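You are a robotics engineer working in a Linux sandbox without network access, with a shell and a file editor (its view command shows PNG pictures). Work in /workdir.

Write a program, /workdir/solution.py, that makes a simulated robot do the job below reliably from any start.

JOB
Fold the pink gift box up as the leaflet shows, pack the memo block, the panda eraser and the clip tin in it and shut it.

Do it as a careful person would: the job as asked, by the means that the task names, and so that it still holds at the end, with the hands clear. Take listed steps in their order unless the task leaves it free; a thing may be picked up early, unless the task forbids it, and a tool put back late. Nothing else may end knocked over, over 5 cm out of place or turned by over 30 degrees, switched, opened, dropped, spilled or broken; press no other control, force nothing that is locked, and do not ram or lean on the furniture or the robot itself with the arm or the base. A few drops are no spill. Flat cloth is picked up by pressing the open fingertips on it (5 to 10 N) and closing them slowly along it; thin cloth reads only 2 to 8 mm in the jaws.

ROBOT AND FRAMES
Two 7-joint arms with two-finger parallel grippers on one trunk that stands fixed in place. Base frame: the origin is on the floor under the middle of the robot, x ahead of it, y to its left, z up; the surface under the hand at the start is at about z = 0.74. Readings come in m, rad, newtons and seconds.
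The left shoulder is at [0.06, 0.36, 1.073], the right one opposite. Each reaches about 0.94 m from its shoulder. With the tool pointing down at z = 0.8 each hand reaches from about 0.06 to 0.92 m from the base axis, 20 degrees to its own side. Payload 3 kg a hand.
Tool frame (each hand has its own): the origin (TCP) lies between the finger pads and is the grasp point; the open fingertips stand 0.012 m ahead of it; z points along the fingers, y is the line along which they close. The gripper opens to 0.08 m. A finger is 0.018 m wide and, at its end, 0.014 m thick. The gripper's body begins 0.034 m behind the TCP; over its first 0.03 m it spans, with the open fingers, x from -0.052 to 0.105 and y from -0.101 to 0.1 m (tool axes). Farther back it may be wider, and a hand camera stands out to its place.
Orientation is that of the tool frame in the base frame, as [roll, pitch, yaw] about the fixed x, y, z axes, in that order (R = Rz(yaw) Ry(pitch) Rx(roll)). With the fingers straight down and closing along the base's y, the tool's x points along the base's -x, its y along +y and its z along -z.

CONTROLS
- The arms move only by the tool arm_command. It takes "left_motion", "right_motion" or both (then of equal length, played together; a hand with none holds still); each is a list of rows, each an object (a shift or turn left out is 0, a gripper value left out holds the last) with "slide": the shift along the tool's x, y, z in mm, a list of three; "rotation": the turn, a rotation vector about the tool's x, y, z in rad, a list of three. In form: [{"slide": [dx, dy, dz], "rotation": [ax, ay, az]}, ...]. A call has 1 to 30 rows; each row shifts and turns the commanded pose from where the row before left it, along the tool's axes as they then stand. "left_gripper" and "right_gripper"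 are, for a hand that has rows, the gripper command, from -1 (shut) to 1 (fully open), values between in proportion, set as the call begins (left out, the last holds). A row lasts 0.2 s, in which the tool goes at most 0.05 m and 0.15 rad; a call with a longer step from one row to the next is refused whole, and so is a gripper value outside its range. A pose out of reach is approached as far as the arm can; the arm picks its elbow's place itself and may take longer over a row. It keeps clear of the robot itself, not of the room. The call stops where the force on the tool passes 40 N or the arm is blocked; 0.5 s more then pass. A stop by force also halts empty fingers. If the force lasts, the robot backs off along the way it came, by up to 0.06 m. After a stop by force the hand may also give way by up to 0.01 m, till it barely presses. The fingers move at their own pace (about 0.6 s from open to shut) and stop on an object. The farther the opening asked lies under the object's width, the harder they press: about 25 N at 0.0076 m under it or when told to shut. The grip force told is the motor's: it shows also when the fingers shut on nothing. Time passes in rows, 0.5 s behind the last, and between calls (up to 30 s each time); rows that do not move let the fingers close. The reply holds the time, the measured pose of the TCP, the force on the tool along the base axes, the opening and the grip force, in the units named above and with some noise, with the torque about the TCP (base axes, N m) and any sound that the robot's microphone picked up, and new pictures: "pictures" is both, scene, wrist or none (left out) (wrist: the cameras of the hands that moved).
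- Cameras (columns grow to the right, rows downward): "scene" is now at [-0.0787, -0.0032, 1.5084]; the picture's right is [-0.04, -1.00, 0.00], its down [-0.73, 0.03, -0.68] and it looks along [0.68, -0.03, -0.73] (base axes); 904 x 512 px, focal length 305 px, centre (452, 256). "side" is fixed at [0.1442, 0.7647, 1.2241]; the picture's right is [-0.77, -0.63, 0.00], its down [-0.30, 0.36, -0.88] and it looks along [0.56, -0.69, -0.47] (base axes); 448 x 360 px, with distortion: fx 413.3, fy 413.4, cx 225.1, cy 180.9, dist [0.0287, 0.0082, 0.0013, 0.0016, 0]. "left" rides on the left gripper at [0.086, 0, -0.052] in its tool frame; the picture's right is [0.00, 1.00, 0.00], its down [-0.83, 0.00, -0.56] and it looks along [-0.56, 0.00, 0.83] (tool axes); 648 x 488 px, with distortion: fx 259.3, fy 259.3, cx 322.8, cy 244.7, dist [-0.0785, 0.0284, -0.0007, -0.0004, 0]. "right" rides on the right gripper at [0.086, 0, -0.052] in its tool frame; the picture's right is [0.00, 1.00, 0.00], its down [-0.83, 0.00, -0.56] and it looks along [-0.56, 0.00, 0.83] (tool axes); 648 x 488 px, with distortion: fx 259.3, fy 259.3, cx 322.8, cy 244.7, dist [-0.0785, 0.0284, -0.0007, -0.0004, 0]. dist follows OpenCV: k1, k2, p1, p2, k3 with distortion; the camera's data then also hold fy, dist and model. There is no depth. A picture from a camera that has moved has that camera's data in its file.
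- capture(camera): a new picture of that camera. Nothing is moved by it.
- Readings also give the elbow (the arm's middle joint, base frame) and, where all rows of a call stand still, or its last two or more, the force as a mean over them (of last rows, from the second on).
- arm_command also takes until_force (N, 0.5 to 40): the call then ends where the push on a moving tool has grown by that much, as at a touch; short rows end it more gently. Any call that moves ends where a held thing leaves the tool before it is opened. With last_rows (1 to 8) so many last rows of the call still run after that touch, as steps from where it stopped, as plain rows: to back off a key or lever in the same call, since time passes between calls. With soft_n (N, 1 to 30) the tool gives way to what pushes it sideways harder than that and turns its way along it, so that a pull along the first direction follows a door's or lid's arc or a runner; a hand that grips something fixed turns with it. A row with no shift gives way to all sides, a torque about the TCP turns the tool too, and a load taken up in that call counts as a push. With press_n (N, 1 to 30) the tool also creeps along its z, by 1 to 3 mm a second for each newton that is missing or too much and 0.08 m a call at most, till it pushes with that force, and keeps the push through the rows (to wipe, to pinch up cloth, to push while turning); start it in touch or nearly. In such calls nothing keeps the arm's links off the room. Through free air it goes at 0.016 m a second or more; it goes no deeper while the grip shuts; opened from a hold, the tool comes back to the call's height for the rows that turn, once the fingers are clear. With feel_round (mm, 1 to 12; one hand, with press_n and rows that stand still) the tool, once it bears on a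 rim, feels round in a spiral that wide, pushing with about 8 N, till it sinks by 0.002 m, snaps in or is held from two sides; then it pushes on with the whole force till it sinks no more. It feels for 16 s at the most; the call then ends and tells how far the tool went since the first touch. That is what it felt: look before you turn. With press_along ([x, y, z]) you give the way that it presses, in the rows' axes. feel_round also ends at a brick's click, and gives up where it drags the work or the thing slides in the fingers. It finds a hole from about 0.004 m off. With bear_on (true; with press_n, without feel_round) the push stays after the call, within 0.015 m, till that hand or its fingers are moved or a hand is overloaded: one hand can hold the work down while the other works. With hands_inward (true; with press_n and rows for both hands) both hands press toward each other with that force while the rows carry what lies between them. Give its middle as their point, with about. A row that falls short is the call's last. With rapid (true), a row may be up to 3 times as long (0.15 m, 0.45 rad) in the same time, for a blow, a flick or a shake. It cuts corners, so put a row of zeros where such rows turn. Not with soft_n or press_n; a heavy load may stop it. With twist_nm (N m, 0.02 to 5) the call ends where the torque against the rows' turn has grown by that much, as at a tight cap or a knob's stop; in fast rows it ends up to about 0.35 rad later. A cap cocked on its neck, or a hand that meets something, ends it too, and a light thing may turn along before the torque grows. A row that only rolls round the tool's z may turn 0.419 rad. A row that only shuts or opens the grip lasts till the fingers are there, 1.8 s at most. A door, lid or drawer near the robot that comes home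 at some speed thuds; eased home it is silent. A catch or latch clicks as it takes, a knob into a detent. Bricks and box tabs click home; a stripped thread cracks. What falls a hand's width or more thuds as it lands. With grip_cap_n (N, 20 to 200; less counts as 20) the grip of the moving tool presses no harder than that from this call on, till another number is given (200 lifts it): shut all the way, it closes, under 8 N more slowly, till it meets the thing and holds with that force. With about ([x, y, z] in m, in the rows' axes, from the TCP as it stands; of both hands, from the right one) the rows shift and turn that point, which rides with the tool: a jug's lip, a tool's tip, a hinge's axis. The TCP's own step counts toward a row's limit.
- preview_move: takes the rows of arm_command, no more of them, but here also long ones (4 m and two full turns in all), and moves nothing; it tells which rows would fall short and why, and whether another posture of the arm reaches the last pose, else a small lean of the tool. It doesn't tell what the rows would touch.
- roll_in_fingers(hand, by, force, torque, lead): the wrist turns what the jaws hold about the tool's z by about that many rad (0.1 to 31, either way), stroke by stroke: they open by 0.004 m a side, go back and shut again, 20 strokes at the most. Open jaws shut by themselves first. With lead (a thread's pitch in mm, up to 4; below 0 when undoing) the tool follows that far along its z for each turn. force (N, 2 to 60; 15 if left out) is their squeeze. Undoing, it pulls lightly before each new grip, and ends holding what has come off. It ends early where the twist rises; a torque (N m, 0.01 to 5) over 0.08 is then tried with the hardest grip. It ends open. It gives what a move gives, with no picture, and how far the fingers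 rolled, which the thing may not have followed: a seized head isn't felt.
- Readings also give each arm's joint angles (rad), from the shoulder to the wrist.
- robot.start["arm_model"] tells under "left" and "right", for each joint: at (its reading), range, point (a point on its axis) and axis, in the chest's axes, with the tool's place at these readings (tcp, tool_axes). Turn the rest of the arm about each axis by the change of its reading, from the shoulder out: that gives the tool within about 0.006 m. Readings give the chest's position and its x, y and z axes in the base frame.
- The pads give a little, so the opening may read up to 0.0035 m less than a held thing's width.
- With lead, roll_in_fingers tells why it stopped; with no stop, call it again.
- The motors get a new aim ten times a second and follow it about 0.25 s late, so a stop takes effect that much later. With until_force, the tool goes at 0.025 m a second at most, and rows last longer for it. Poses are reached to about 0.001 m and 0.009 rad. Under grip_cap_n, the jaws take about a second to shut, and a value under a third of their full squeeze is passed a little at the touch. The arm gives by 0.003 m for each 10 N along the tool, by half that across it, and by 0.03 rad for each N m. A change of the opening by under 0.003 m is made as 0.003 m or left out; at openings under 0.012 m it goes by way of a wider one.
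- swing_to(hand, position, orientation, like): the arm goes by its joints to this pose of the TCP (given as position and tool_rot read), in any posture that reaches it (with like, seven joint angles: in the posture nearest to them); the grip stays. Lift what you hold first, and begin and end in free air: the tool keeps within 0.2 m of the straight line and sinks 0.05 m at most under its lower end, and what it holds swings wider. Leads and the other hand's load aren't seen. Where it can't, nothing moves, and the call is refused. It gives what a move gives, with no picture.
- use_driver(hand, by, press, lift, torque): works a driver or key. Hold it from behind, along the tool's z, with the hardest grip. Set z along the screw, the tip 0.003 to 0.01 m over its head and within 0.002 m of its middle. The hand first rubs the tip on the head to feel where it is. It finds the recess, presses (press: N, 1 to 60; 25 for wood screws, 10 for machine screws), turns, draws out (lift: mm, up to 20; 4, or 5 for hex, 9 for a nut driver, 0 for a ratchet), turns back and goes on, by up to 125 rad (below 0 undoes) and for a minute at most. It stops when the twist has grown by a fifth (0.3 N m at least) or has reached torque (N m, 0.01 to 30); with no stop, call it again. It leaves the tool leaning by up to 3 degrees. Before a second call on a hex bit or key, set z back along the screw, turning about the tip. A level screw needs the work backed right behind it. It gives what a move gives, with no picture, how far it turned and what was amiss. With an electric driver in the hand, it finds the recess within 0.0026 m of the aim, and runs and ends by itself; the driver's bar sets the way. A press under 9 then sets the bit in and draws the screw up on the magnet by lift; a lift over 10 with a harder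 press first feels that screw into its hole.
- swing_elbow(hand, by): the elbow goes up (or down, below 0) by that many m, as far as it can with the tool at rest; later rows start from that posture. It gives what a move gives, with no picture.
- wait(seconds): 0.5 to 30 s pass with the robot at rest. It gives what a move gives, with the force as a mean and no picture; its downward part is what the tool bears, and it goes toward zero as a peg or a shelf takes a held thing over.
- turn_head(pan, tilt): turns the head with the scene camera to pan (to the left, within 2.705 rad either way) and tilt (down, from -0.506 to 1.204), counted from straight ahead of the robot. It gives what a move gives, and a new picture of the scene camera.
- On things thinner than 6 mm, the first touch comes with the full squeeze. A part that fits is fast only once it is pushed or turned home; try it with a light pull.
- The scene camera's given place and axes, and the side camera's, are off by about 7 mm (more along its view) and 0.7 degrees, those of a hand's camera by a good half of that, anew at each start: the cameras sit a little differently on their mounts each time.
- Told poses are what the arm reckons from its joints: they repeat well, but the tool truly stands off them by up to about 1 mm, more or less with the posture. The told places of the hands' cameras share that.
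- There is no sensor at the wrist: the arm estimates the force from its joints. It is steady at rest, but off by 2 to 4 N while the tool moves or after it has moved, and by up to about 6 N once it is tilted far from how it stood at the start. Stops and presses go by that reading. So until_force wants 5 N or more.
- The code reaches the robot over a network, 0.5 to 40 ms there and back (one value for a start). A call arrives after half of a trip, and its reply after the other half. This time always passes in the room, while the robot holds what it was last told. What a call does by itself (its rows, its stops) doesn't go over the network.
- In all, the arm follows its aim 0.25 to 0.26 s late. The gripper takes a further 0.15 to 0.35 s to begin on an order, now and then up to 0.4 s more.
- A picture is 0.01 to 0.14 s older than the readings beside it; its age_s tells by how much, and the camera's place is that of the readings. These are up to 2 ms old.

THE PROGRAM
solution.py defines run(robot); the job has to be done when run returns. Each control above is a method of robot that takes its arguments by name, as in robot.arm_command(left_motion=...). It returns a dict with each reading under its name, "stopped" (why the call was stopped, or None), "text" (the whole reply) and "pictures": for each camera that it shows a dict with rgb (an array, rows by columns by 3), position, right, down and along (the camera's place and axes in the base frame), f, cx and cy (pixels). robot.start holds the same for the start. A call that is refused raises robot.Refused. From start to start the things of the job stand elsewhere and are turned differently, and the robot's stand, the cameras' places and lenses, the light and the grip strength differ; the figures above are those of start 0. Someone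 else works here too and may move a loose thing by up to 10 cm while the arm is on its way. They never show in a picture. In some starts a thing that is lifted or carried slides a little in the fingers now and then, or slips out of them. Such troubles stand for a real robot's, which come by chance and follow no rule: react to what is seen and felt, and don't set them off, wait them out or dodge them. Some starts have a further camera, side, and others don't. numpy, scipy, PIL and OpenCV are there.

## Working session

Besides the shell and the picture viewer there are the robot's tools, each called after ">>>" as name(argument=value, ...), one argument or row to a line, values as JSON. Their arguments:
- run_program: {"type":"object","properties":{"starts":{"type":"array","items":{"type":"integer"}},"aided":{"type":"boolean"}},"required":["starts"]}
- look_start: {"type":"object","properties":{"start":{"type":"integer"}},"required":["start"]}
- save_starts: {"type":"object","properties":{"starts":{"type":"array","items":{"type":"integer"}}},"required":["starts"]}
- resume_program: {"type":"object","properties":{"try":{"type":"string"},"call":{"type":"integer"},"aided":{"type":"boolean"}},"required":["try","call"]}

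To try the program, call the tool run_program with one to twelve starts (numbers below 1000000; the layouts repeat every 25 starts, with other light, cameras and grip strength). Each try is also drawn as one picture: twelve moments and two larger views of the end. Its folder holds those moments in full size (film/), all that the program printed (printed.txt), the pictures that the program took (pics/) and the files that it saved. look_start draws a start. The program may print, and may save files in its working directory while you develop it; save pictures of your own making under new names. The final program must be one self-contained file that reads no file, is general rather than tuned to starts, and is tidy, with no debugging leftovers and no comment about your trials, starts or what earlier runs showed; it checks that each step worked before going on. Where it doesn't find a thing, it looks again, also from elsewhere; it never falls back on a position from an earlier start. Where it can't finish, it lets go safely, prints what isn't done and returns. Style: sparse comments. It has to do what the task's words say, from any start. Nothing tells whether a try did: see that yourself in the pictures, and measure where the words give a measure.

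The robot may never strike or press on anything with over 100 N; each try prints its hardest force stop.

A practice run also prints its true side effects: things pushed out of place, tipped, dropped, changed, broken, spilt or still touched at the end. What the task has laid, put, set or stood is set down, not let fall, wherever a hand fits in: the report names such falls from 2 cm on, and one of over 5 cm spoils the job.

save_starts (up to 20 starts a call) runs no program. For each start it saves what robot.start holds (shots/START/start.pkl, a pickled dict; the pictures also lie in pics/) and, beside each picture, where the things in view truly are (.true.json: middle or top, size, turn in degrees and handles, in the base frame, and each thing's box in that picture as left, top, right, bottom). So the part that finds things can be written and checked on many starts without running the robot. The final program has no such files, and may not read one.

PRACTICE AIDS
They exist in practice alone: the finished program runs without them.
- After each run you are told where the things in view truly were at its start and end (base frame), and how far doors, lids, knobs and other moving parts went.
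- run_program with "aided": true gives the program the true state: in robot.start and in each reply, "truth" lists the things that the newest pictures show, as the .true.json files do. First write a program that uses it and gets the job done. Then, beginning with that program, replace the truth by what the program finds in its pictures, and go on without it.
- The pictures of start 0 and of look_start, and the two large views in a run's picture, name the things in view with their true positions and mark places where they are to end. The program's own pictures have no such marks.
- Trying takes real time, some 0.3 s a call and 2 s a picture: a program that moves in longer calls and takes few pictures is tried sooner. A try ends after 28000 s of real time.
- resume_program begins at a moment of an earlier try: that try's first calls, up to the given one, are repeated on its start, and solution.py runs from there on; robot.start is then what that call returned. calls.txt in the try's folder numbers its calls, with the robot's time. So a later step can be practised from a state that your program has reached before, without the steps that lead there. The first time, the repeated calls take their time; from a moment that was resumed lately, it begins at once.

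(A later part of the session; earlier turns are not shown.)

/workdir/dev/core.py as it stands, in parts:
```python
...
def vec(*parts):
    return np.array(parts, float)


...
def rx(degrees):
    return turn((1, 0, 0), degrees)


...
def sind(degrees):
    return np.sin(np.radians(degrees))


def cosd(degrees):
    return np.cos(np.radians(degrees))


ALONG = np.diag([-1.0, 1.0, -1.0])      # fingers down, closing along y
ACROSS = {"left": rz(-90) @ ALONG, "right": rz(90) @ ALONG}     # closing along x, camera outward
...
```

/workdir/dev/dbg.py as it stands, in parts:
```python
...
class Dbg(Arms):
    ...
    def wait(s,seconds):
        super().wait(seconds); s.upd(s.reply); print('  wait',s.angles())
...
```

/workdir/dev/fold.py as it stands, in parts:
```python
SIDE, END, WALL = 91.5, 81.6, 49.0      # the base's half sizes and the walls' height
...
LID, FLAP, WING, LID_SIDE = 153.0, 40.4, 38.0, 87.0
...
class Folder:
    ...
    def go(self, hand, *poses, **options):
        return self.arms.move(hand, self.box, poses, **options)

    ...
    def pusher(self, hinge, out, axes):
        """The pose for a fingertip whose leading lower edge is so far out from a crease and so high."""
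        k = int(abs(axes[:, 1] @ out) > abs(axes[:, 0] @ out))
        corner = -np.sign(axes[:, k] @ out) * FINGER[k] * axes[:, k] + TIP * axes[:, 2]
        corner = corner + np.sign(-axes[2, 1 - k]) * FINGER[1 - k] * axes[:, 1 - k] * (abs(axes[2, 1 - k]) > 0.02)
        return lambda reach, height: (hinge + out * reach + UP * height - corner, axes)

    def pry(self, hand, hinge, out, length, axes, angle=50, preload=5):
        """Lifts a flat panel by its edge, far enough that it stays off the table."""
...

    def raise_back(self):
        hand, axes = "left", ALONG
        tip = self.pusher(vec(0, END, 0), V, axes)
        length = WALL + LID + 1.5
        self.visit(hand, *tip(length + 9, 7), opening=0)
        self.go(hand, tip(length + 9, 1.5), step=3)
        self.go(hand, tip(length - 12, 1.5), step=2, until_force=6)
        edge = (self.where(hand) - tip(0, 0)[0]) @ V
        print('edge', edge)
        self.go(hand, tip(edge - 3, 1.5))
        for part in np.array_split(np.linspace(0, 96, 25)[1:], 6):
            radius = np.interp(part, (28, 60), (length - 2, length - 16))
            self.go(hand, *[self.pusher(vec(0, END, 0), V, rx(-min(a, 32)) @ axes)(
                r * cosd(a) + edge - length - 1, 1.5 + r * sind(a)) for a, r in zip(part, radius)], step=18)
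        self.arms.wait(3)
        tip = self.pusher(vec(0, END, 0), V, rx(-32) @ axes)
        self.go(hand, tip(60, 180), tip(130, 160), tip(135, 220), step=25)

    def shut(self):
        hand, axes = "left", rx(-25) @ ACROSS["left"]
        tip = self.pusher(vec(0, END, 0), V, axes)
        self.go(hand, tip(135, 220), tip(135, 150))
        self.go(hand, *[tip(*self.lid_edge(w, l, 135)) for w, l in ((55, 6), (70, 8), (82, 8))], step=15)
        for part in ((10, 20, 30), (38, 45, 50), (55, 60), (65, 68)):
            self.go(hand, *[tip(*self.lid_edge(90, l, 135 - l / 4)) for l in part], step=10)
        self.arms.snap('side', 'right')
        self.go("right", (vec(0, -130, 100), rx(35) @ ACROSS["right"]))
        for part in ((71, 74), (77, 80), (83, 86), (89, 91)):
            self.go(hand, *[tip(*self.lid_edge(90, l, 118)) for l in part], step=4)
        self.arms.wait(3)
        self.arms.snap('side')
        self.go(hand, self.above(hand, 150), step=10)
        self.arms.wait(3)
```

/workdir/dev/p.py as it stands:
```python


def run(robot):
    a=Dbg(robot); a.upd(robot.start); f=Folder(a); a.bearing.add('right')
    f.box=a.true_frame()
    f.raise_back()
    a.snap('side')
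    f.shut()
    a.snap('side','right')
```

>>> resume_program(
  try="029_start0",
  call=221,
  aided=true,
)

```text
start 0: the program ran to its end; ended at 472 s after 33 calls; force stops 0; side effects: none; picture: runs/030_start0/film.png
truly, at the start (base frame, m): pink gift box middle [0.591, 0.111, 0.741], turned -13.0 degrees; memo block middle [0.663, -0.159, 0.753], turned 112.0 degrees; pink gift box inside top [0.591, 0.113, 0.743], turned -13.0 degrees; panda eraser middle [0.587, -0.185, 0.752], turned 103.0 degrees; clip tin middle [0.746, -0.131, 0.753], turned 109.0 degrees; pink gift box left side middle [0.478, 0.136, 0.741], turned to 0.0 degrees (shut 90.0, open 0.0); pink gift box left back ear middle [0.501, 0.239, 0.741], turned to 0.0 degrees (shut 90.0, open 0.0); blue present tray middle [0.67, -0.157, 0.746], turned 19.0 degrees; pink gift box back wall middle [0.614, 0.215, 0.741], turned to -0.0 degrees (shut 90.0, open 0.0); pink gift box left front ear middle [0.454, 0.031, 0.741], turned to -0.0 degrees (shut 90.0, open 0.0); pink gift box front wall middle [0.568, 0.007, 0.741], turned to -0.0 degrees (shut 90.0, open 0.0); pink gift box left lid wing middle [0.533, 0.339, 0.741], turned to 0.0 degrees (shut 90.0, open 0.0); pink gift box wall top middle [0.562, -0.02, 0.741], turned to -0.0 degrees (shut 90.0, open 0.0); pink gift box inner wall middle [0.556, -0.047, 0.741], turned to 0.0 degrees (shut 90.0, open 0.0); pink gift box lid middle [0.636, 0.313, 0.741], turned to 0.0 degrees (shut 90.0, open 0.0); pink gift box right side middle [0.704, 0.086, 0.741], turned to 0.0 degrees (shut 90.0, open 0.0)
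truly, at the end (base frame, m): pink gift box middle [0.547, 0.114, 0.742], turned 1.0 degrees; memo block middle [0.663, -0.159, 0.753], turned 112.0 degrees; pink gift box inside top [0.547, 0.116, 0.743], turned 1.0 degrees; panda eraser middle [0.587, -0.185, 0.752], turned 103.0 degrees; clip tin middle [0.746, -0.131, 0.753], turned 109.0 degrees; pink gift box wall top middle [0.548, 0.036, 0.791], turned to 80.7 degrees (shut 90.0, open 0.0); pink gift box front wall middle [0.548, 0.032, 0.766], turned to 89.5 degrees (shut 90.0, open 0.0); pink gift box inner wall middle [0.548, 0.04, 0.768], turned to 98.4 degrees (shut 90.0, open 0.0); pink gift box left side middle [0.455, 0.113, 0.766], turned to 88.8 degrees (shut 90.0, open 0.0); pink gift box right side middle [0.639, 0.116, 0.766], turned to 88.8 degrees (shut 90.0, open 0.0); pink gift box left back ear middle [0.481, 0.191, 0.767], turned to 91.3 degrees (shut 90.0, open 0.0); pink gift box right back ear middle [0.61, 0.193, 0.767], turned to 91.0 degrees (shut 90.0, open 0.0); pink gift box back wall middle [0.545, 0.221, 0.742], turned to -0.6 degrees (shut 90.0, open 0.0); blue present tray middle [0.67, -0.157, 0.746], turned 19.0 degrees; pink gift box lid middle [0.544, 0.319, 0.76], turned to 14.3 degrees (shut 90.0, open 0.0); pink gift box left lid wing middle [0.456, 0.317, 0.779], turned to 88.3 degrees (shut 90.0, open 0.0)
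truly, parts that move: pink gift box left side turns from 90 (shut) to 0 (open) degrees: 0 at the start, 0 to 88.8 on the way, 88.8 at the end; pink gift box left back ear turns from 90 (shut) to 0 (open) degrees: 0 at the start, 0 to 91.4 on the way, 91.3 at the end; pink gift box back wall turns from 90 (shut) to 0 (open) degrees: -0 at the start, -1.2 to 14.5 on the way, -0.6 at the end; pink gift box left front ear turns from 90 (shut) to 0 (open) degrees: -0 at the start, -0 to -0 on the way, -0 at the end; pink gift box front wall turns from 90 (shut) to 0 (open) degrees: -0 at the start, -0 to 90.5 on the way, 89.5 at the end; pink gift box left lid wing turns from 90 (shut) to 0 (open) degrees: 0 at the start, 0 to 88.4 on the way, 88.3 at the end; pink gift box wall top turns from 90 (shut) to 0 (open) degrees: -0 at the start, -0 to 80.7 on the way, 80.7 at the end; pink gift box inner wall turns from 90 (shut) to 0 (open) degrees: 0 at the start, 0 to 98.6 on the way, 98.4 at the end
frame [545.4 114.3] 0.6 7 t=419
1 l [ -0.5 308.   19.3]   F [1 0 0] w0/19N | [1 0 2] 0  wt=80 lf=100 fw=90 iw=99 rs=89 llw=88 rlw=88 ls=89 rbe=91 lbe=91 
2 l [ -0.4 307.7  14.2]   F [ 0  0 -1] w0/20N | [1 1 2] 0   
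3 l [ -0.2 298.2  13.6] e[-0.2 11.6  0.4]  F [1 3 0] w0/20N | [1 1 2] 0  lf=108 TOUCH
edge 203.05934429465512
4 l [ -0.2 297.9  13.6] e[-0.2  2.7  0.4]  F [-1  9  1] w0/19N | [1 0 2] 0   
5 l [ -0.1 290.7  65.4]   F [1 5 0] w0/19N | [1 0 1] 0  lf=105 l=11 bw=8 
6 l [  0.2 266.8 111.7] e[ 0.2 -0.5  1.6]  F [3 3 0] w0/19N | [1 0 2] 0  lf=101 l=23 bw=14 
7 l [ -0.1 226.8 148.3]   F [2 3 0] w0/20N | [1 0 2] 0 1 l=44 bw=13 
8 l [ -0.3 179.3 173. ]   F [ 1  1 -2] w0/20N | [1 0 2] 0  lf=100 l=14 bw=-1 
9 l [ -0.3 129.1 189.2]   F [ 1  1 -2] w0/20N | [1 0 2] 0   
10 l [ -0.   77.3 191.8]   F [0 1 0] w0/19N | [1 0 2] 0   
  wait 
11 l [ -0.4 233.7 223.3]   F [ 1  0 -1] w0/20N | [1 0 2] 0   
  snap 
12 l [ -0.5 228.3 157.2]   F [ 2  0 -1] w0/20N | [1 0 2] 0   
13 l [ -0.1 102.1 192.7]   F [1 2 0] w0/19N | [1 0 2] 0   
14 l [ -0.8  31.5 169.1]   F [1 1 0] w0/20N | [1 0 2] 0   
15 l [ -0.6   0.8 137.3]   F [-1  1  0] w0/20N | [1 0 2] 0   
16 l [ -0.3  -9.1 119.4]   F [-1  0 -2] w0/20N | [2 0 2] 0   
17 l [ -0.1 -14.9 103.8]   F [ 0  1 -1] w0/20N | [2 0 2] 0   
  snap 
18 r [  0.8 -85.5  75.6] e[-0.2 -1.  12.4]  F [ 1  0 -1] w60 | [2 0 2] 0  fw=90 
19 r [   0.  -129.4   99.5]   F [ 0 -2 -1] w60 | [2 0 2] 0   
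20 l [ -1.1 -18.7  91.3]   F [ 0  2 -1] w0/20N | [2 0 2] 0   
21 l [ -1.  -22.6  80. ]   F [ 0  1 -1] w0/20N | [2 0 2] 0   
22 l [ -0.3 -24.1  67.6]   F [ 0  0 -1] w0/20N | [2 0 2] 0   
23 l [ -0.9 -24.6  57. ]   F [ 1  0 -2] w0/19N | [2 0 2] 0   
  wait 
  snap 
24 l [ -1.1 -23.9 149.3]   F [ 2  1 -1] w0/20N | [2 0 2] 0   
  wait 
  snap
```

```bash
cd /workdir && python - <<'E'
s=open('dev/fold.py').read()
i=s.index("    def raise_back(")
j=s.index("    def shut(")
s=s[:i]+'''    def raise_back(self):
        hand, hinge, length = "left", vec(0, END, 0), WALL + LID
        self.pry(hand, hinge, V, length + 1.5, ALONG, 42, 3)
        tip = self.pusher(hinge, V, rx(-30) @ ACROSS[hand])
        self.go(hand, tip(length + 10, 110), tip(length + 5, 42))
        for part in np.array_split(np.linspace(17, 92, 16), 4):
            self.go(hand, *[tip(length * cosd(a) - 10, 1.5 + length * sind(a) - 18) for a in part], step=18)
        self.arms.wait(3)
        self.go(hand, tip(60, 170), tip(135, 150), step=25)

'''+s[j:]
s=s.replace("self.go(hand, tip(135, 220), tip(135, 150))","self.go(hand, tip(135, 150))")
open('dev/fold.py','w').write(s)
E
cat dev/core.py dev/dbg.py dev/fold.py dev/p.py > solution.py
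```

```text
(no output)
```

>>> resume_program(
  try="029_start0",
  call=221,
  aided=true,
)

```text
start 0: the program ran to its end; ended at 479 s after 38 calls; force stops 0; side effects: none; picture: runs/031_start0/film.png
truly, at the start (base frame, m): pink gift box middle [0.591, 0.111, 0.741], turned -13.0 degrees; memo block middle [0.663, -0.159, 0.753], turned 112.0 degrees; pink gift box inside top [0.591, 0.113, 0.743], turned -13.0 degrees; panda eraser middle [0.587, -0.185, 0.752], turned 103.0 degrees; clip tin middle [0.746, -0.131, 0.753], turned 109.0 degrees; pink gift box left side middle [0.478, 0.136, 0.741], turned to 0.0 degrees (shut 90.0, open 0.0); pink gift box left back ear middle [0.501, 0.239, 0.741], turned to 0.0 degrees (shut 90.0, open 0.0); blue present tray middle [0.67, -0.157, 0.746], turned 19.0 degrees; pink gift box back wall middle [0.614, 0.215, 0.741], turned to -0.0 degrees (shut 90.0, open 0.0); pink gift box left front ear middle [0.454, 0.031, 0.741], turned to -0.0 degrees (shut 90.0, open 0.0); pink gift box front wall middle [0.568, 0.007, 0.741], turned to -0.0 degrees (shut 90.0, open 0.0); pink gift box left lid wing middle [0.533, 0.339, 0.741], turned to 0.0 degrees (shut 90.0, open 0.0); pink gift box wall top middle [0.562, -0.02, 0.741], turned to -0.0 degrees (shut 90.0, open 0.0); pink gift box inner wall middle [0.556, -0.047, 0.741], turned to 0.0 degrees (shut 90.0, open 0.0); pink gift box lid middle [0.636, 0.313, 0.741], turned to 0.0 degrees (shut 90.0, open 0.0); pink gift box right side middle [0.704, 0.086, 0.741], turned to 0.0 degrees (shut 90.0, open 0.0)
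truly, at the end (base frame, m): pink gift box middle [0.547, 0.115, 0.741], turned 1.0 degrees; memo block middle [0.663, -0.159, 0.753], turned 112.0 degrees; pink gift box inside top [0.547, 0.116, 0.743], turned 1.0 degrees; panda eraser middle [0.587, -0.185, 0.752], turned 103.0 degrees; clip tin middle [0.746, -0.131, 0.753], turned 109.0 degrees; pink gift box wall top middle [0.548, 0.036, 0.791], turned to 80.8 degrees (shut 90.0, open 0.0); pink gift box front wall middle [0.548, 0.033, 0.766], turned to 89.5 degrees (shut 90.0, open 0.0); pink gift box inner wall middle [0.548, 0.04, 0.767], turned to 98.2 degrees (shut 90.0, open 0.0); pink gift box left side middle [0.455, 0.114, 0.766], turned to 88.8 degrees (shut 90.0, open 0.0); pink gift box right side middle [0.639, 0.116, 0.766], turned to 88.8 degrees (shut 90.0, open 0.0); pink gift box left back ear middle [0.481, 0.191, 0.767], turned to 91.3 degrees (shut 90.0, open 0.0); pink gift box right back ear middle [0.61, 0.193, 0.767], turned to 91.0 degrees (shut 90.0, open 0.0); pink gift box back wall middle [0.545, 0.221, 0.744], turned to 6.5 degrees (shut 90.0, open 0.0); blue present tray middle [0.67, -0.157, 0.746], turned 19.0 degrees; pink gift box lid middle [0.544, 0.32, 0.762], turned to 4.7 degrees (shut 90.0, open 0.0); pink gift box left lid wing middle [0.457, 0.318, 0.781], turned to 88.3 degrees (shut 90.0, open 0.0)
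truly, parts that move: pink gift box left side turns from 90 (shut) to 0 (open) degrees: 0 at the start, 0 to 88.8 on the way, 88.8 at the end; pink gift box left back ear turns from 90 (shut) to 0 (open) degrees: 0 at the start, 0 to 91.4 on the way, 91.3 at the end; pink gift box back wall turns from 90 (shut) to 0 (open) degrees: -0 at the start, -0 to 6.7 on the way, 6.5 at the end; pink gift box left front ear turns from 90 (shut) to 0 (open) degrees: -0 at the start, -0 to -0 on the way, -0 at the end; pink gift box front wall turns from 90 (shut) to 0 (open) degrees: -0 at the start, -0 to 90.5 on the way, 89.5 at the end; pink gift box left lid wing turns from 90 (shut) to 0 (open) degrees: 0 at the start, 0 to 88.4 on the way, 88.3 at the end; pink gift box wall top turns from 90 (shut) to 0 (open) degrees: -0 at the start, -0 to 80.8 on the way, 80.8 at the end; pink gift box inner wall turns from 90 (shut) to 0 (open) degrees: 0 at the start, 0 to 98.6 on the way, 98.2 at the end
frame [545.3 114.1] 0.6 4 t=419
1 l [ -0.2 305.3  19. ]   F [1 1 0] w0/19N | [1 0 2] 0  wt=80 lf=100 fw=90 iw=99 llw=88 rlw=88 rs=89 ls=89 rbe=91 lbe=91 
2 l [ -0.2 305.5  12.4] e[-0.2 -0.1  6.7]  F [0 1 1] w0/20N | [1 1 2] 0   TOUCH
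3 l [  0.2 305.5  12.3]   F [ 1  0 -1] w0/20N | [1 1 2] 0   
4 l [ -0.2 298.3  12.7] e[-0.2 11.7 -0.2]  F [ 2  2 -1] w0/20N | [1 1 2] 0  lf=109 TOUCH
edge at 203.2 low 0.7
5 l [  0.2 298.   12.2] e[0.2 2.7 0.8]  F [ 3  8 -1] w0/19N | [1 1 2] 0  lf=110 
6 l [  0.  290.9  61.5] e[ 0.   1.6 -0.1]  F [ 0  4 -1] w0/19N | [1 0 2] 0  lf=104 l=8 
7 l [  0.  272.4 107.3]   F [0 5 0] w0/19N | [1 0 2] 0  lf=102 l=16 
8 l [  0.2 242.8 148.2]   F [ 2  5 -1] w0/20N | [1 0 2] 0  lf=101 l=19 
  wait 
9 l [  0.2 306.8 123.1]   F [1 0 0] w0/20N | [1 0 1] 0  l=3 
10 l [  0.3 301.8  47.3]   F [ 2  1 -2] w0/19N | [1 0 1] 0   
11 l [ -1.  256.1  95.5]   F [ 1  0 -1] w0/20N | [1 0 1] 0  l=5 bw=7 
12 l [ -1.  209.1 147.7]   F [ 1  1 -1] w0/20N | [1 0 1] 0   
13 l [ -0.9 146.9 180.8]   F [ 1  1 -1] w0/19N | [1 0 1] 0   
14 l [ -0.8  77.6 190.4]   F [ 2  1 -1] w0/20N | [1 0 1] 0   
  wait 
15 l [ -1.1 230.1 155. ]   F [ 1  0 -1] w0/20N | [1 1 1] 0   
  snap 
16 l [ -1.  228.8 156.4]   F [-1  0 -2] w0/19N | [2 1 1] 0   
17 l [ -1.1 102.5 191.4]   F [ 1  1 -1] w0/19N | [2 1 1] 0   
18 l [ -1.2  31.6 167.8]   F [0 0 0] w0/20N | [2 1 1] 0   
19 l [ -1.6   1.6 136.6] e[-1.6  0.  -0.7]  F [ 2  1 -2] w0/20N | [2 1 1] 0   
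20 l [ -1.8  -9.  117.5] e[-1.8 -0.3 -1.2]  F [1 0 0] w0/20N | [2 1 1] 0   
21 l [ -1.1 -14.4 102.3]   F [ 1  1 -2] w0/20N | [2 1 1] 0   
  snap 
22 r [  1.1 -84.8  75.4] e[-0.  -0.4 12.2]  F [1 0 1] w60 | [2 1 1] 0  fw=90 
23 r [  -0.2 -130.2   99.9]   F [ 0  0 -2] w60 | [2 1 1] 0   
24 l [ -1.2 -18.7  90.4]   F [1 2 0] w0/20N | [2 1 1] 0   
25 l [ -1.2 -22.1  78.3]   F [1 1 0] w0/20N | [2 1 1] 0   
26 l [ -1.  -23.2  66.7]   F [ 0  2 -1] w0/20N | [2 1 1] 0   
27 l [ -1.6 -23.7  55.7] e[-1.6 -0.2 -1.2]  F [1 1 0] w0/20N | [2 1 1] 0   
  wait 
  snap 
28 l [ -1.2 -23.7 148.7]   F [ 1  1 -2] w0/20N | [2 1 1] 0   
  wait 
  snap
```

```bash
cd /workdir && ls && ls dev && cat dev/core.py
```

```text
dev
pics
runs
shots
solution.py
start0
base0.py
base1.py
core.py
dbg.py
fold.py
kin.py
m.py
maps.py
p.py
p_full.py
import re

import numpy as np
import cv2
from scipy.spatial.transform import Rotation

HANDS = ("left", "right")
UP = np.array([0.0, 0.0, 1.0])
TIP = 11.7                      # fingertips ahead of the TCP; all lengths are in mm
FINGER = (8.7, 13.5)            # a fingertip's half width and its thickness
CARD = 3.0


def vec(*parts):
    return np.array(parts, float)


def turn(axis, degrees):
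    return Rotation.from_rotvec(np.radians(degrees) * np.asarray(axis, float)).as_matrix()


def rx(degrees):
    return turn((1, 0, 0), degrees)


def ry(degrees):
    return turn((0, 1, 0), degrees)


def rz(degrees):
    return turn((0, 0, 1), degrees)


def sind(degrees):
    return np.sin(np.radians(degrees))


def cosd(degrees):
    return np.cos(np.radians(degrees))


ALONG = np.diag([-1.0, 1.0, -1.0])      # fingers down, closing along y
ACROSS = {"left": rz(-90) @ ALONG, "right": rz(90) @ ALONG}     # closing along x, camera outward


def jaws(opening):
    return float(np.clip(opening / 40 - 1, -1, 1))


class Failed(Exception):
    pass


class Frame:
    """A place on the table and a heading."""

    def __init__(self, x, y, z, yaw):
        self.origin, self.yaw, self.axes = vec(x, y, z), yaw, rz(yaw)

    def out(self, point):
        return self.origin + self.axes @ np.asarray(point, float)

    def into(self, point):
        return self.axes.T @ (np.asarray(point, float) - self.origin)


WORLD = Frame(0, 0, 0, 0)


class Arms:
    """Moves the hands through poses given in a frame."""

    def __init__(self, robot):
        self.robot = robot
        self.reply = robot.start
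        self.aim = {hand: self.pose(hand) for hand in HANDS}
        self.bearing = set()

    def pose(self, hand):
        rot = Rotation.from_euler("xyz", self.reply[hand + "_tool_rot"]).as_matrix()
        return 1000 * vec(*self.reply[hand + "_position"]), rot

    def force(self, hand):
        return vec(*self.reply[hand + "_force"])

    def opening(self, hand):
        return 1000 * self.reply[hand + "_gripper_width"]

    def call(self, **arguments):
        self.reply = self.robot.arm_command(**arguments)
        return self.reply

    def wait(self, seconds):
        self.reply = self.robot.wait(seconds=seconds)

    def path(self, hand, frame, poses, step):
        """Cuts the way through the poses into pieces that fit in a row each."""
        start, rot = self.aim[hand]
        path = []
        for point, axes in poses:
            end, goal = frame.out(point), frame.axes @ axes
            twist = Rotation.from_matrix(rot.T @ goal).as_rotvec()
            count = int(np.ceil(max(1, np.linalg.norm(end - start) / step, np.linalg.norm(twist) / 0.12)))
            path += [(start + (end - start) * s, rot @ Rotation.from_rotvec(twist * s).as_matrix())
                     for s in np.linspace(0, 1, count + 1)[1:]]
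            start, rot = end, goal
        return path

    def rows(self, hand, path):
        rows = []
        for end, goal in path:
            start, rot = self.aim[hand]
            rows.append({"slide": (rot.T @ (end - start)).tolist(),
                         "rotation": Rotation.from_matrix(rot.T @ goal).as_rotvec().tolist()})
            self.aim[hand] = end, goal
        return rows

    def move(self, hand, frame, poses, step=35, opening=None, carrying=False, **options):
        """Returns whether the hand ran through all poses without a stop."""
        self.let_up(hand)
        path = self.path(hand, frame, poses, step)
        if opening is not None:
            options[hand + "_gripper"] = jaws(opening)
        while path:
            reply = self.call(**{hand + "_motion": self.rows(hand, path[:30])}, **options)
            why = reply["stopped"] or ""
            if why or any(word in reply["text"] for word in SHORT):
                self.settle(hand)
                if carrying or "held thing" not in why:
                    return False
                row = int(re.search(r"stopped in row (\d+)", reply["text"]).group(1))
                path = self.path(hand, WORLD, path[min(row, len(path)) - 1:], step * 1.5)
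            else:
                path = path[30:]
        return True

    def settle(self, hand):
        self.aim[hand] = self.pose(hand)

    def grip(self, hand, opening, **options):
        self.call(**{hand + "_motion": [{}] * 4, hand + "_gripper": jaws(opening)}, **options)

    def bear_on(self, hand, newtons):
        down = self.aim[hand][1].T @ -UP
        self.call(**{hand + "_motion": [{}] * 8}, press_n=newtons, bear_on=True, press_along=down.tolist())
        self.settle(hand)
        self.bearing.add(hand)

    def let_up(self, hand):
        """Ends a lasting press. Its depth is part of the robot's aim, so the aim is taken anew."""
        if hand in self.bearing:
            self.bearing.discard(hand)
            self.call(**{hand + "_motion": [{"slide": (self.aim[hand][1].T @ UP * 25).tolist()}, {}]})
            self.settle(hand)


SHORT = ("out of reach", "leant on", "as much as was asked")
```

```bash
cd /workdir && cat dev/fold.py && cat dev/dbg.py
```

```text
SIDE, END, WALL = 91.5, 81.6, 49.0      # the base's half sizes and the walls' height
EAR, ROLL, FRONT = 78.2, 6.8, 102.0     # the ears' creases; the wall top; front wall to inner wall's edge
LID, FLAP, WING, LID_SIDE = 153.0, 40.4, 38.0, 87.0
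U, V = vec(1, 0, 0), vec(0, 1, 0)


class Folder:
    def __init__(self, arms):
        self.arms = arms
        self.box = None

    def go(self, hand, *poses, **options):
        return self.arms.move(hand, self.box, poses, **options)

    def where(self, hand):
        return self.box.into(self.arms.pose(hand)[0])

    def aimed(self, hand):
        point, rot = self.arms.aim[hand]
        return self.box.into(point), self.box.axes.T @ rot

    def above(self, hand, height):
        point, axes = self.aimed(hand)
        return vec(point[0], point[1], max(height, point[2])), axes

    def visit(self, hand, point, axes, height=110, **options):
        """Goes up, over and down to a pose."""
        self.arms.let_up(hand)
        self.go(hand, self.above(hand, height), (vec(point[0], point[1], height), axes), (point, axes), **options)
        if np.linalg.norm(self.where(hand) - point) > 2.5:
            self.arms.settle(hand)
            self.go(hand, (point, axes))

    def hold(self, hand, u, v, axes, newtons=26, opening=80):
        self.visit(hand, vec(u, v, TIP + CARD + 9), axes, opening=opening)
        self.go(hand, (vec(u, v, TIP - 3), axes), step=4, until_force=6)
        self.arms.bear_on(hand, newtons)

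    def pusher(self, hinge, out, axes):
        """The pose for a fingertip whose leading lower edge is so far out from a crease and so high."""
        k = int(abs(axes[:, 1] @ out) > abs(axes[:, 0] @ out))
        corner = -np.sign(axes[:, k] @ out) * FINGER[k] * axes[:, k] + TIP * axes[:, 2]
        corner = corner + np.sign(-axes[2, 1 - k]) * FINGER[1 - k] * axes[:, 1 - k] * (abs(axes[2, 1 - k]) > 0.02)
        return lambda reach, height: (hinge + out * reach + UP * height - corner, axes)

    def pry(self, hand, hinge, out, length, axes, angle=50, preload=5):
        """Lifts a flat panel by its edge, far enough that it stays off the table."""
        tip = self.pusher(hinge, out, axes)
        self.visit(hand, *tip(length + 7, 7), opening=0)
        self.go(hand, tip(length + 7, -6), step=3, until_force=6)
        low = self.where(hand)[2] - tip(0, 0)[0][2]
        self.arms.settle(hand)
        self.go(hand, tip(length + 7, low + 0.5))
        self.go(hand, tip(length - 12, low + 0.5), step=2, until_force=6)
        edge = (self.where(hand) - tip(0, 0)[0]) @ out
        print('edge at %.1f low %.1f' % (edge, low))
        shift = edge - length - preload
        self.go(hand, tip(edge + 2, low + 0.5), tip(edge + 2, low - 1), tip(edge - preload, low - 1), step=4)
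        for part in np.array_split(np.linspace(0, angle, 13)[1:], 3):
            self.go(hand, *[tip(length * cosd(a) + shift, low + length * sind(a)) for a in part], step=0.09 * length)
        self.arms.wait(1)
        self.go(hand, tip(length + 8, 0.55 * length), step=8)

    def bend(self, hand, hinge, out, length, axes, angle, dwell):
        tip = self.pusher(hinge, out, axes)
        below = 9

        def on(a):
            if a <= 90:
                return tip(length * cosd(a) + 1.5 * sind(a) - 3, 1.5 - 1.5 * cosd(a) + length * sind(a) - below)
            radius = length - below
            return tip(radius * cosd(a) + 1.5 * sind(a) - 3, 1.5 - 1.5 * cosd(a) + radius * sind(a))

        self.visit(hand, *tip(length + 6, on(18)[0][2] - tip(0, 0)[0][2]), opening=0)
        for part in np.array_split(np.linspace(18, angle, 18), 2):
            self.go(hand, *[on(a) for a in part], step=7)
        self.arms.wait(dwell)
        self.go(hand, on((angle + 95) / 2), on(95), tip(22, length - below), step=15)

    def tuck_ear(self, hand, side, end, axes):
        """Ploughs an ear round with one finger while the other backs the side wall."""
        def at(inward, along, opening):
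            return vec(side * (SIDE - inward + opening / 2), end * (EAR + along + FINGER[0]), 30 + TIP), axes

        wide = 34
        self.visit(hand, *at(-32, 36, wide), opening=wide)
        self.go(hand, at(-14, 36, wide), at(4, 32, wide), at(16, 20, wide), step=7)
        self.go(hand, at(22, 4, wide), at(22, -20, wide), step=7)
        self.go(hand, at(18, -38, 20), step=4, opening=20)
        self.arms.wait(5)
        self.go(hand, at(22, -20, wide), at(22, 12, wide), step=10, opening=wide)

    def roll_front(self):
        hand, axes, wide = "right", ALONG, 48

        def at(v, z, opening=wide):
            return vec(0, v - FINGER[1] - opening / 2, z + TIP), axes

        self.visit(hand, *at(-END - FRONT - 5, 20), opening=wide)
        self.go(hand, at(-END - FRONT + 30, 20), step=3, until_force=5)
        edge = -END - (self.where(hand)[1] + FINGER[1] + wide / 2)
        print('edge', edge)
        start = 20
        for part in np.array_split(np.linspace(start, 92, 15), 3):
            self.go(hand, *[at(-END - 100 * cosd(a) + (100 * cosd(start) - edge) * (92 - a) / 72 + 2,
                               20 + 100 * (sind(a) - sind(start))) for a in part], step=9)

        def on(a, s):
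            return (-END + ROLL * sind(a / 2) + s * sind(a) - 1.5 * cosd(a),
                    WALL + 1.5 + ROLL * cosd(a / 2) + s * cosd(a) + 1.5 * sind(a))

        self.go(hand, at(*on(20, 31)), at(*on(35, 33)), at(*on(50, 36)), step=6)
        self.go(hand, at(*on(65, 39)), at(*on(78, 42)), step=6)
        self.arms.wait(2)
        self.go(hand, at(-70, 85), at(-105, 102), at(-125, 106), step=12)

        def rim(wall, top):
            return (-END - WALL * cosd(wall) - 53 * cosd(wall + top), 1.5 + WALL * sind(wall) + 53 * sind(wall + top))

        def under(wall, top, lead, opening):
            v, z = rim(wall, top)
            return at(v + lead, z, opening)

        self.go(hand, at(rim(54, 33)[0] + 13, 106, 0), opening=0)
        self.go(hand, *[under(*p, 13, 0) for p in ((54, 33), (55, 45), (57, 60))], step=4)
        self.go(hand, *[under(*p, 13, 0) for p in ((59, 75), (60, 90))], step=4)
        self.go(hand, *[under(*p, 13, 0) for p in ((60, 100), (60, 110))], step=4)
        self.arms.wait(4)
        self.arms.snap('right')
        self.go(hand, *[under(*p, 13, 0) for p in ((58, 90), (56, 70))], at(-75, 104, 0), step=8)

        def face(wall, top, length):
            a = wall + top
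            return at(-END - WALL * cosd(wall) - length * cosd(a) - 1.5 * sind(a),
                      1.5 + WALL * sind(wall) + length * sind(a) - 1.5 * cosd(a))

        self.go(hand, at(-110, 102), at(-110, 80), opening=wide)
        self.go(hand, *[face(*p) for p in ((50, 58, 43), (58, 67, 45), (67, 75, 46))], step=4)
        self.go(hand, *[face(*p) for p in ((75, 83, 48), (82, 90, 50))], step=4)
        self.go(hand, at(-32, 51), step=3)
        self.go(hand, at(-31, 43), step=3)
        self.arms.snap('right')
        self.go(hand, at(-31, 37, 40), step=3, opening=40)
        self.go(hand, at(-34, 24, 36), step=3, opening=36)
        self.go(hand, at(-39, 12, 31), at(-39, 6, 31), step=3, opening=31)
        self.arms.snap('right')
        self.go(hand, (vec(0, -73, 6 + TIP), axes), step=2, opening=0)
        self.go(hand, (vec(0, -73, 6 + TIP), axes), step=2, opening=0)
        for tilt, half in ((5, 9), (10, 8), (15, 6), (20, 5)):
            self.go(hand, (vec(0, -END - 1.5, 8) + rx(tilt) @ vec(0, half, TIP), rx(tilt) @ axes), step=1)
            self.arms.wait(0.5)
        self.arms.snap('right')
        self.go(hand, (vec(0, -EAR, 7 + TIP), axes), step=1)
        self.arms.wait(1)
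        self.arms.snap('right')
        self.go(hand, (vec(0, -70, 8 + TIP), axes), step=2, opening=80)
        self.go(hand, self.above(hand, 110))

    def shift(self, goal):
        hand = "right"
        grasp = (vec(0, -EAR, 28 + TIP), ALONG)
        self.visit(hand, *grasp, opening=30)
        self.arms.grip(hand, 0)
        self.box = goal
        self.go(hand, grasp, step=12)
        self.arms.grip(hand, 30)
        self.go(hand, self.above(hand, 110))

    def lid_edge(self, wall, lid, length=LID):
        a = wall + lid
        return (WALL * cosd(wall) + length * cosd(a) + 1.5 * sind(a), 1.5 + WALL * sind(wall) + length * sind(a) - 1.5 * cosd(a))

    def raise_back(self):
        hand, hinge, length = "left", vec(0, END, 0), WALL + LID
        self.pry(hand, hinge, V, length + 1.5, ALONG, 42, 3)
        tip = self.pusher(hinge, V, rx(-30) @ ACROSS[hand])
        self.go(hand, tip(length + 10, 110), tip(length + 5, 42))
        for part in np.array_split(np.linspace(17, 92, 16), 4):
            self.go(hand, *[tip(length * cosd(a) - 10, 1.5 + length * sind(a) - 18) for a in part], step=18)
        self.arms.wait(3)
        self.go(hand, tip(60, 170), tip(135, 150), step=25)

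    def shut(self):
        hand, axes = "left", rx(-25) @ ACROSS["left"]
        tip = self.pusher(vec(0, END, 0), V, axes)
        self.go(hand, tip(135, 150))
        self.go(hand, *[tip(*self.lid_edge(w, l, 135)) for w, l in ((55, 6), (70, 8), (82, 8))], step=15)
        for part in ((10, 20, 30), (38, 45, 50), (55, 60), (65, 68)):
            self.go(hand, *[tip(*self.lid_edge(90, l, 135 - l / 4)) for l in part], step=10)
        self.arms.snap('side', 'right')
        self.go("right", (vec(0, -130, 100), rx(35) @ ACROSS["right"]))
        for part in ((71, 74), (77, 80), (83, 86), (89, 91)):
            self.go(hand, *[tip(*self.lid_edge(90, l, 118)) for l in part], step=4)
        self.arms.wait(3)
        self.arms.snap('side')
        self.go(hand, self.above(hand, 150), step=10)
        self.arms.wait(3)

np.set_printoptions(precision=1,suppress=True,linewidth=200)
import time as _t
class Dbg(Arms):
    T={}; frame=Frame(0,0,740,0); quiet=False; seen=set(); n=0
    def upd(s,r):
        s.now={t['name'].replace('pink gift box ',''):t for t in r.get('truth') or []}
        s.T.update(s.now)
    last={}
    def changed(s,n,v):
        if abs(s.last.get(n,0)-v)<0.7: return False
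        s.last[n]=v; return True
    def angles(s):
        return ' '.join(''.join(w[0] for w in n.split())+'=%.0f'%t['now'] for n,t in s.now.items() if 'now' in t and s.changed(n,t['now']))
    def call(s,**a):
        r=super().call(**a); s.upd(r); s.n+=1
        extra=[l for l in r['text'].split('\n') if not l.startswith(('time','chest','head pan','stops so')) and 'joints allow' not in l and 'still pressing' not in l and 'mean force' not in l and l.split(':')[0] not in s.robot.start]
        extra=' '.join(extra)
        if 'as much as was asked' in extra: extra='TOUCH'
        elif extra in s.seen: extra=extra[:25]
        s.seen.add(extra)
        F=s.frame; b=s.now.get('pink gift box')
        for h in HANDS:
            if h+'_motion' in a:
                q,Q=s.pose(h); p,R=s.aim[h]; e=F.axes.T@(q-p); ea=np.degrees(Rotation.from_matrix(R.T@Q).magnitude())
                print(s.n,h[0],F.into(q).round(1),'e%s'%e if abs(e).max()>1.5 else '','ea%.0f'%ea if ea>1.5 else '','F',(F.axes.T@s.force(h)).round().astype(int),'w%.0f'%s.opening(h)+('/%.0fN'%r[h+'_gripper_force'] if r[h+'_gripper_force']>2 else ''),'|',b and F.into(vec(*b['centre'])*1000).round().astype(int),b and '%.0f'%(b['yaw']-F.yaw),b and b['tilt'] or '',s.angles(),extra[:260])
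        return r
    def wait(s,seconds):
        super().wait(seconds); s.upd(s.reply); print('  wait',s.angles())
    def snap(s,*cams):
        for c in cams: s.upd(s.robot.capture(camera=c))
        print('  snap',s.angles())
    def true_frame(s):
        K={'pink gift box':(0,0),'right side':(91.5,0),'left side':(-91.5,0),'front wall':(0,-81.6),'back wall':(0,81.6)}
        g=lambda n:abs(s.now[n]['now'])<1 if n in s.now else False
        if g('back wall'): K['lid']=(0,130.6)
        if g('back wall') and g('lid'): K['lid flap']=(0,283.6)
        if g('front wall'): K['wall top']=(0,-130.5)
        P=[(K[n],(t.get('pivot') or t['centre'])[:2]) for n,t in s.now.items() if n in K]
        a=np.array([p[0] for p in P],float); b=1000*np.array([p[1] for p in P])
        a0,b0=a.mean(0),b.mean(0); za=(a-a0)@[1,1j]; zb=(b-b0)@[1,1j]; yaw=np.degrees(np.angle((zb*za.conj()).sum()))
        o=b0-rz(yaw)[:2,:2]@a0; s.frame=Frame(*o,740,yaw); print('frame',o,'%.1f'%yaw,len(P),'t=%.0f'%s.reply['time'])
        return s.frame
```

```bash
cd /workdir && cat dev/p_full.py && echo ------- && cat dev/p.py && cat dev/m.py && ls runs | tail -20
```

```text
EDGE={(591,111): 438, (642,247): 502, (497,73): 350, (714,175): 534}
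def run(robot):
    a=Dbg(robot); a.upd(robot.start); f=Folder(a)
    f.box=a.true_frame()
    edge=min(EDGE.items(),key=lambda k:np.linalg.norm(f.box.origin[:2]-k[0]))[1]
    t=a.T['blue present tray']; left=t['centre'][1]*1000+135*abs(sind(t['yaw']))+60*abs(cosd(t['yaw']))
    L=ACROSS['left']; R=ACROSS['right']
    goal=Frame(np.clip(560,edge+62,edge+150),max(180,left+222),740,0); print('goal',goal.origin)
    for i,(dz,step) in enumerate(((7,4),(9,6),(7,4))):
        f.visit('left',vec(0,50,24),L,opening=80)
        f.go('left',(vec(0,50,5),L),step=4,until_force=6)
        z=f.where('left')[2]-dz
        f.go('left',(vec(0,50,z),L))
        yaw=f.box.yaw; o=f.box.origin; n=int(max(np.linalg.norm(goal.origin-o),abs(yaw)*1.5)/step)+1
        f.box=goal; a.frame=goal
        f.go('left',*[(goal.into(o)*(1-s)+rz(yaw*(1-s))@vec(0,50,z),rz(yaw*(1-s))@L) for s in np.linspace(0,1,n+1)[1:]])
        f.go('left',(vec(0,50,60),L))
        f.box=a.true_frame()
        if np.linalg.norm(goal.origin-f.box.origin)<10 and abs(f.box.yaw)<4: break
    f.go('left',(vec(100,100,120),L))
    f.hold('right',10,-66,rx(18)@R)
    for s in (1,-1):
        f.pry('left',vec(s*SIDE,55,0),s*U,WALL,L)
    f.hold('right',10,-160,R)
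    f.box=a.true_frame()
    for s in (-1,1):
        f.bend('left',vec(s*SIDE,0,0),s*U,WALL,L,154,6)
    f.box=a.true_frame()
    for s in (1,-1):
        f.tuck_ear('left',s,1,L)
    f.hold('left',10,170,L)
    f.box=a.true_frame()
    for s in (1,-1):
        f.tuck_ear('right',s,-1,rx(12)@R)
    f.visit('right',vec(0,-210,110),ALONG)
    f.hold('left',0,45,rx(-12)@ALONG,opening=0)
    f.box=a.true_frame()
    f.pry('right',vec(0,-END,0),-V,FRONT,ALONG,52)
    f.hold('left',10,190,L)
    f.box=a.true_frame()
    f.roll_front()
    f.go('left',f.above('left',110))
    a.snap('right','side')
-------


def run(robot):
    a=Dbg(robot); a.upd(robot.start); f=Folder(a); a.bearing.add('right')
    f.box=a.true_frame()
    f.raise_back()
    a.snap('side')
    f.shut()
    a.snap('side','right')
import sys,glob,cv2,numpy as np
# m.py run cols scale names...
run=glob.glob(f'runs/*{int(sys.argv[1]):03d}_*')[0]; cols=int(sys.argv[2]); sc=float(sys.argv[3])
fs=[]
for p in sys.argv[4:] or ['*']: fs+=sorted(glob.glob(f'{run}/pics/*{p}*.png'))
fs=[f for f in fs if '/000_' not in f]
ims=[]
for f in fs:
    im=cv2.imread(f)
    if 'left' in f or 'right' in f: im=cv2.rotate(im,cv2.ROTATE_180)
    if 'scene' in f: im=im[90:370,260:632]
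    im=cv2.resize(im,(int(648*sc),int(488*sc)),interpolation=cv2.INTER_AREA if sc<1 else cv2.INTER_CUBIC)
    cv2.putText(im,f.split('/')[-1][:-4],(3,14),0,.5,(255,0,0),1); ims.append(im)
while len(ims)%cols: ims.append(ims[0]*0)
cv2.imwrite('pics/a.png',np.vstack([np.hstack(ims[i:i+cols]) for i in range(0,len(ims),cols)]))
015_start0
016_start0
017_start0
018_start0
019_start0
020_start23
021_start11
021_start23
022_start23
023_start0
023_start1
023_start23
024_start0
025_start0
026_start0
027_start0
028_start0
029_start0
030_start0
031_start0
```

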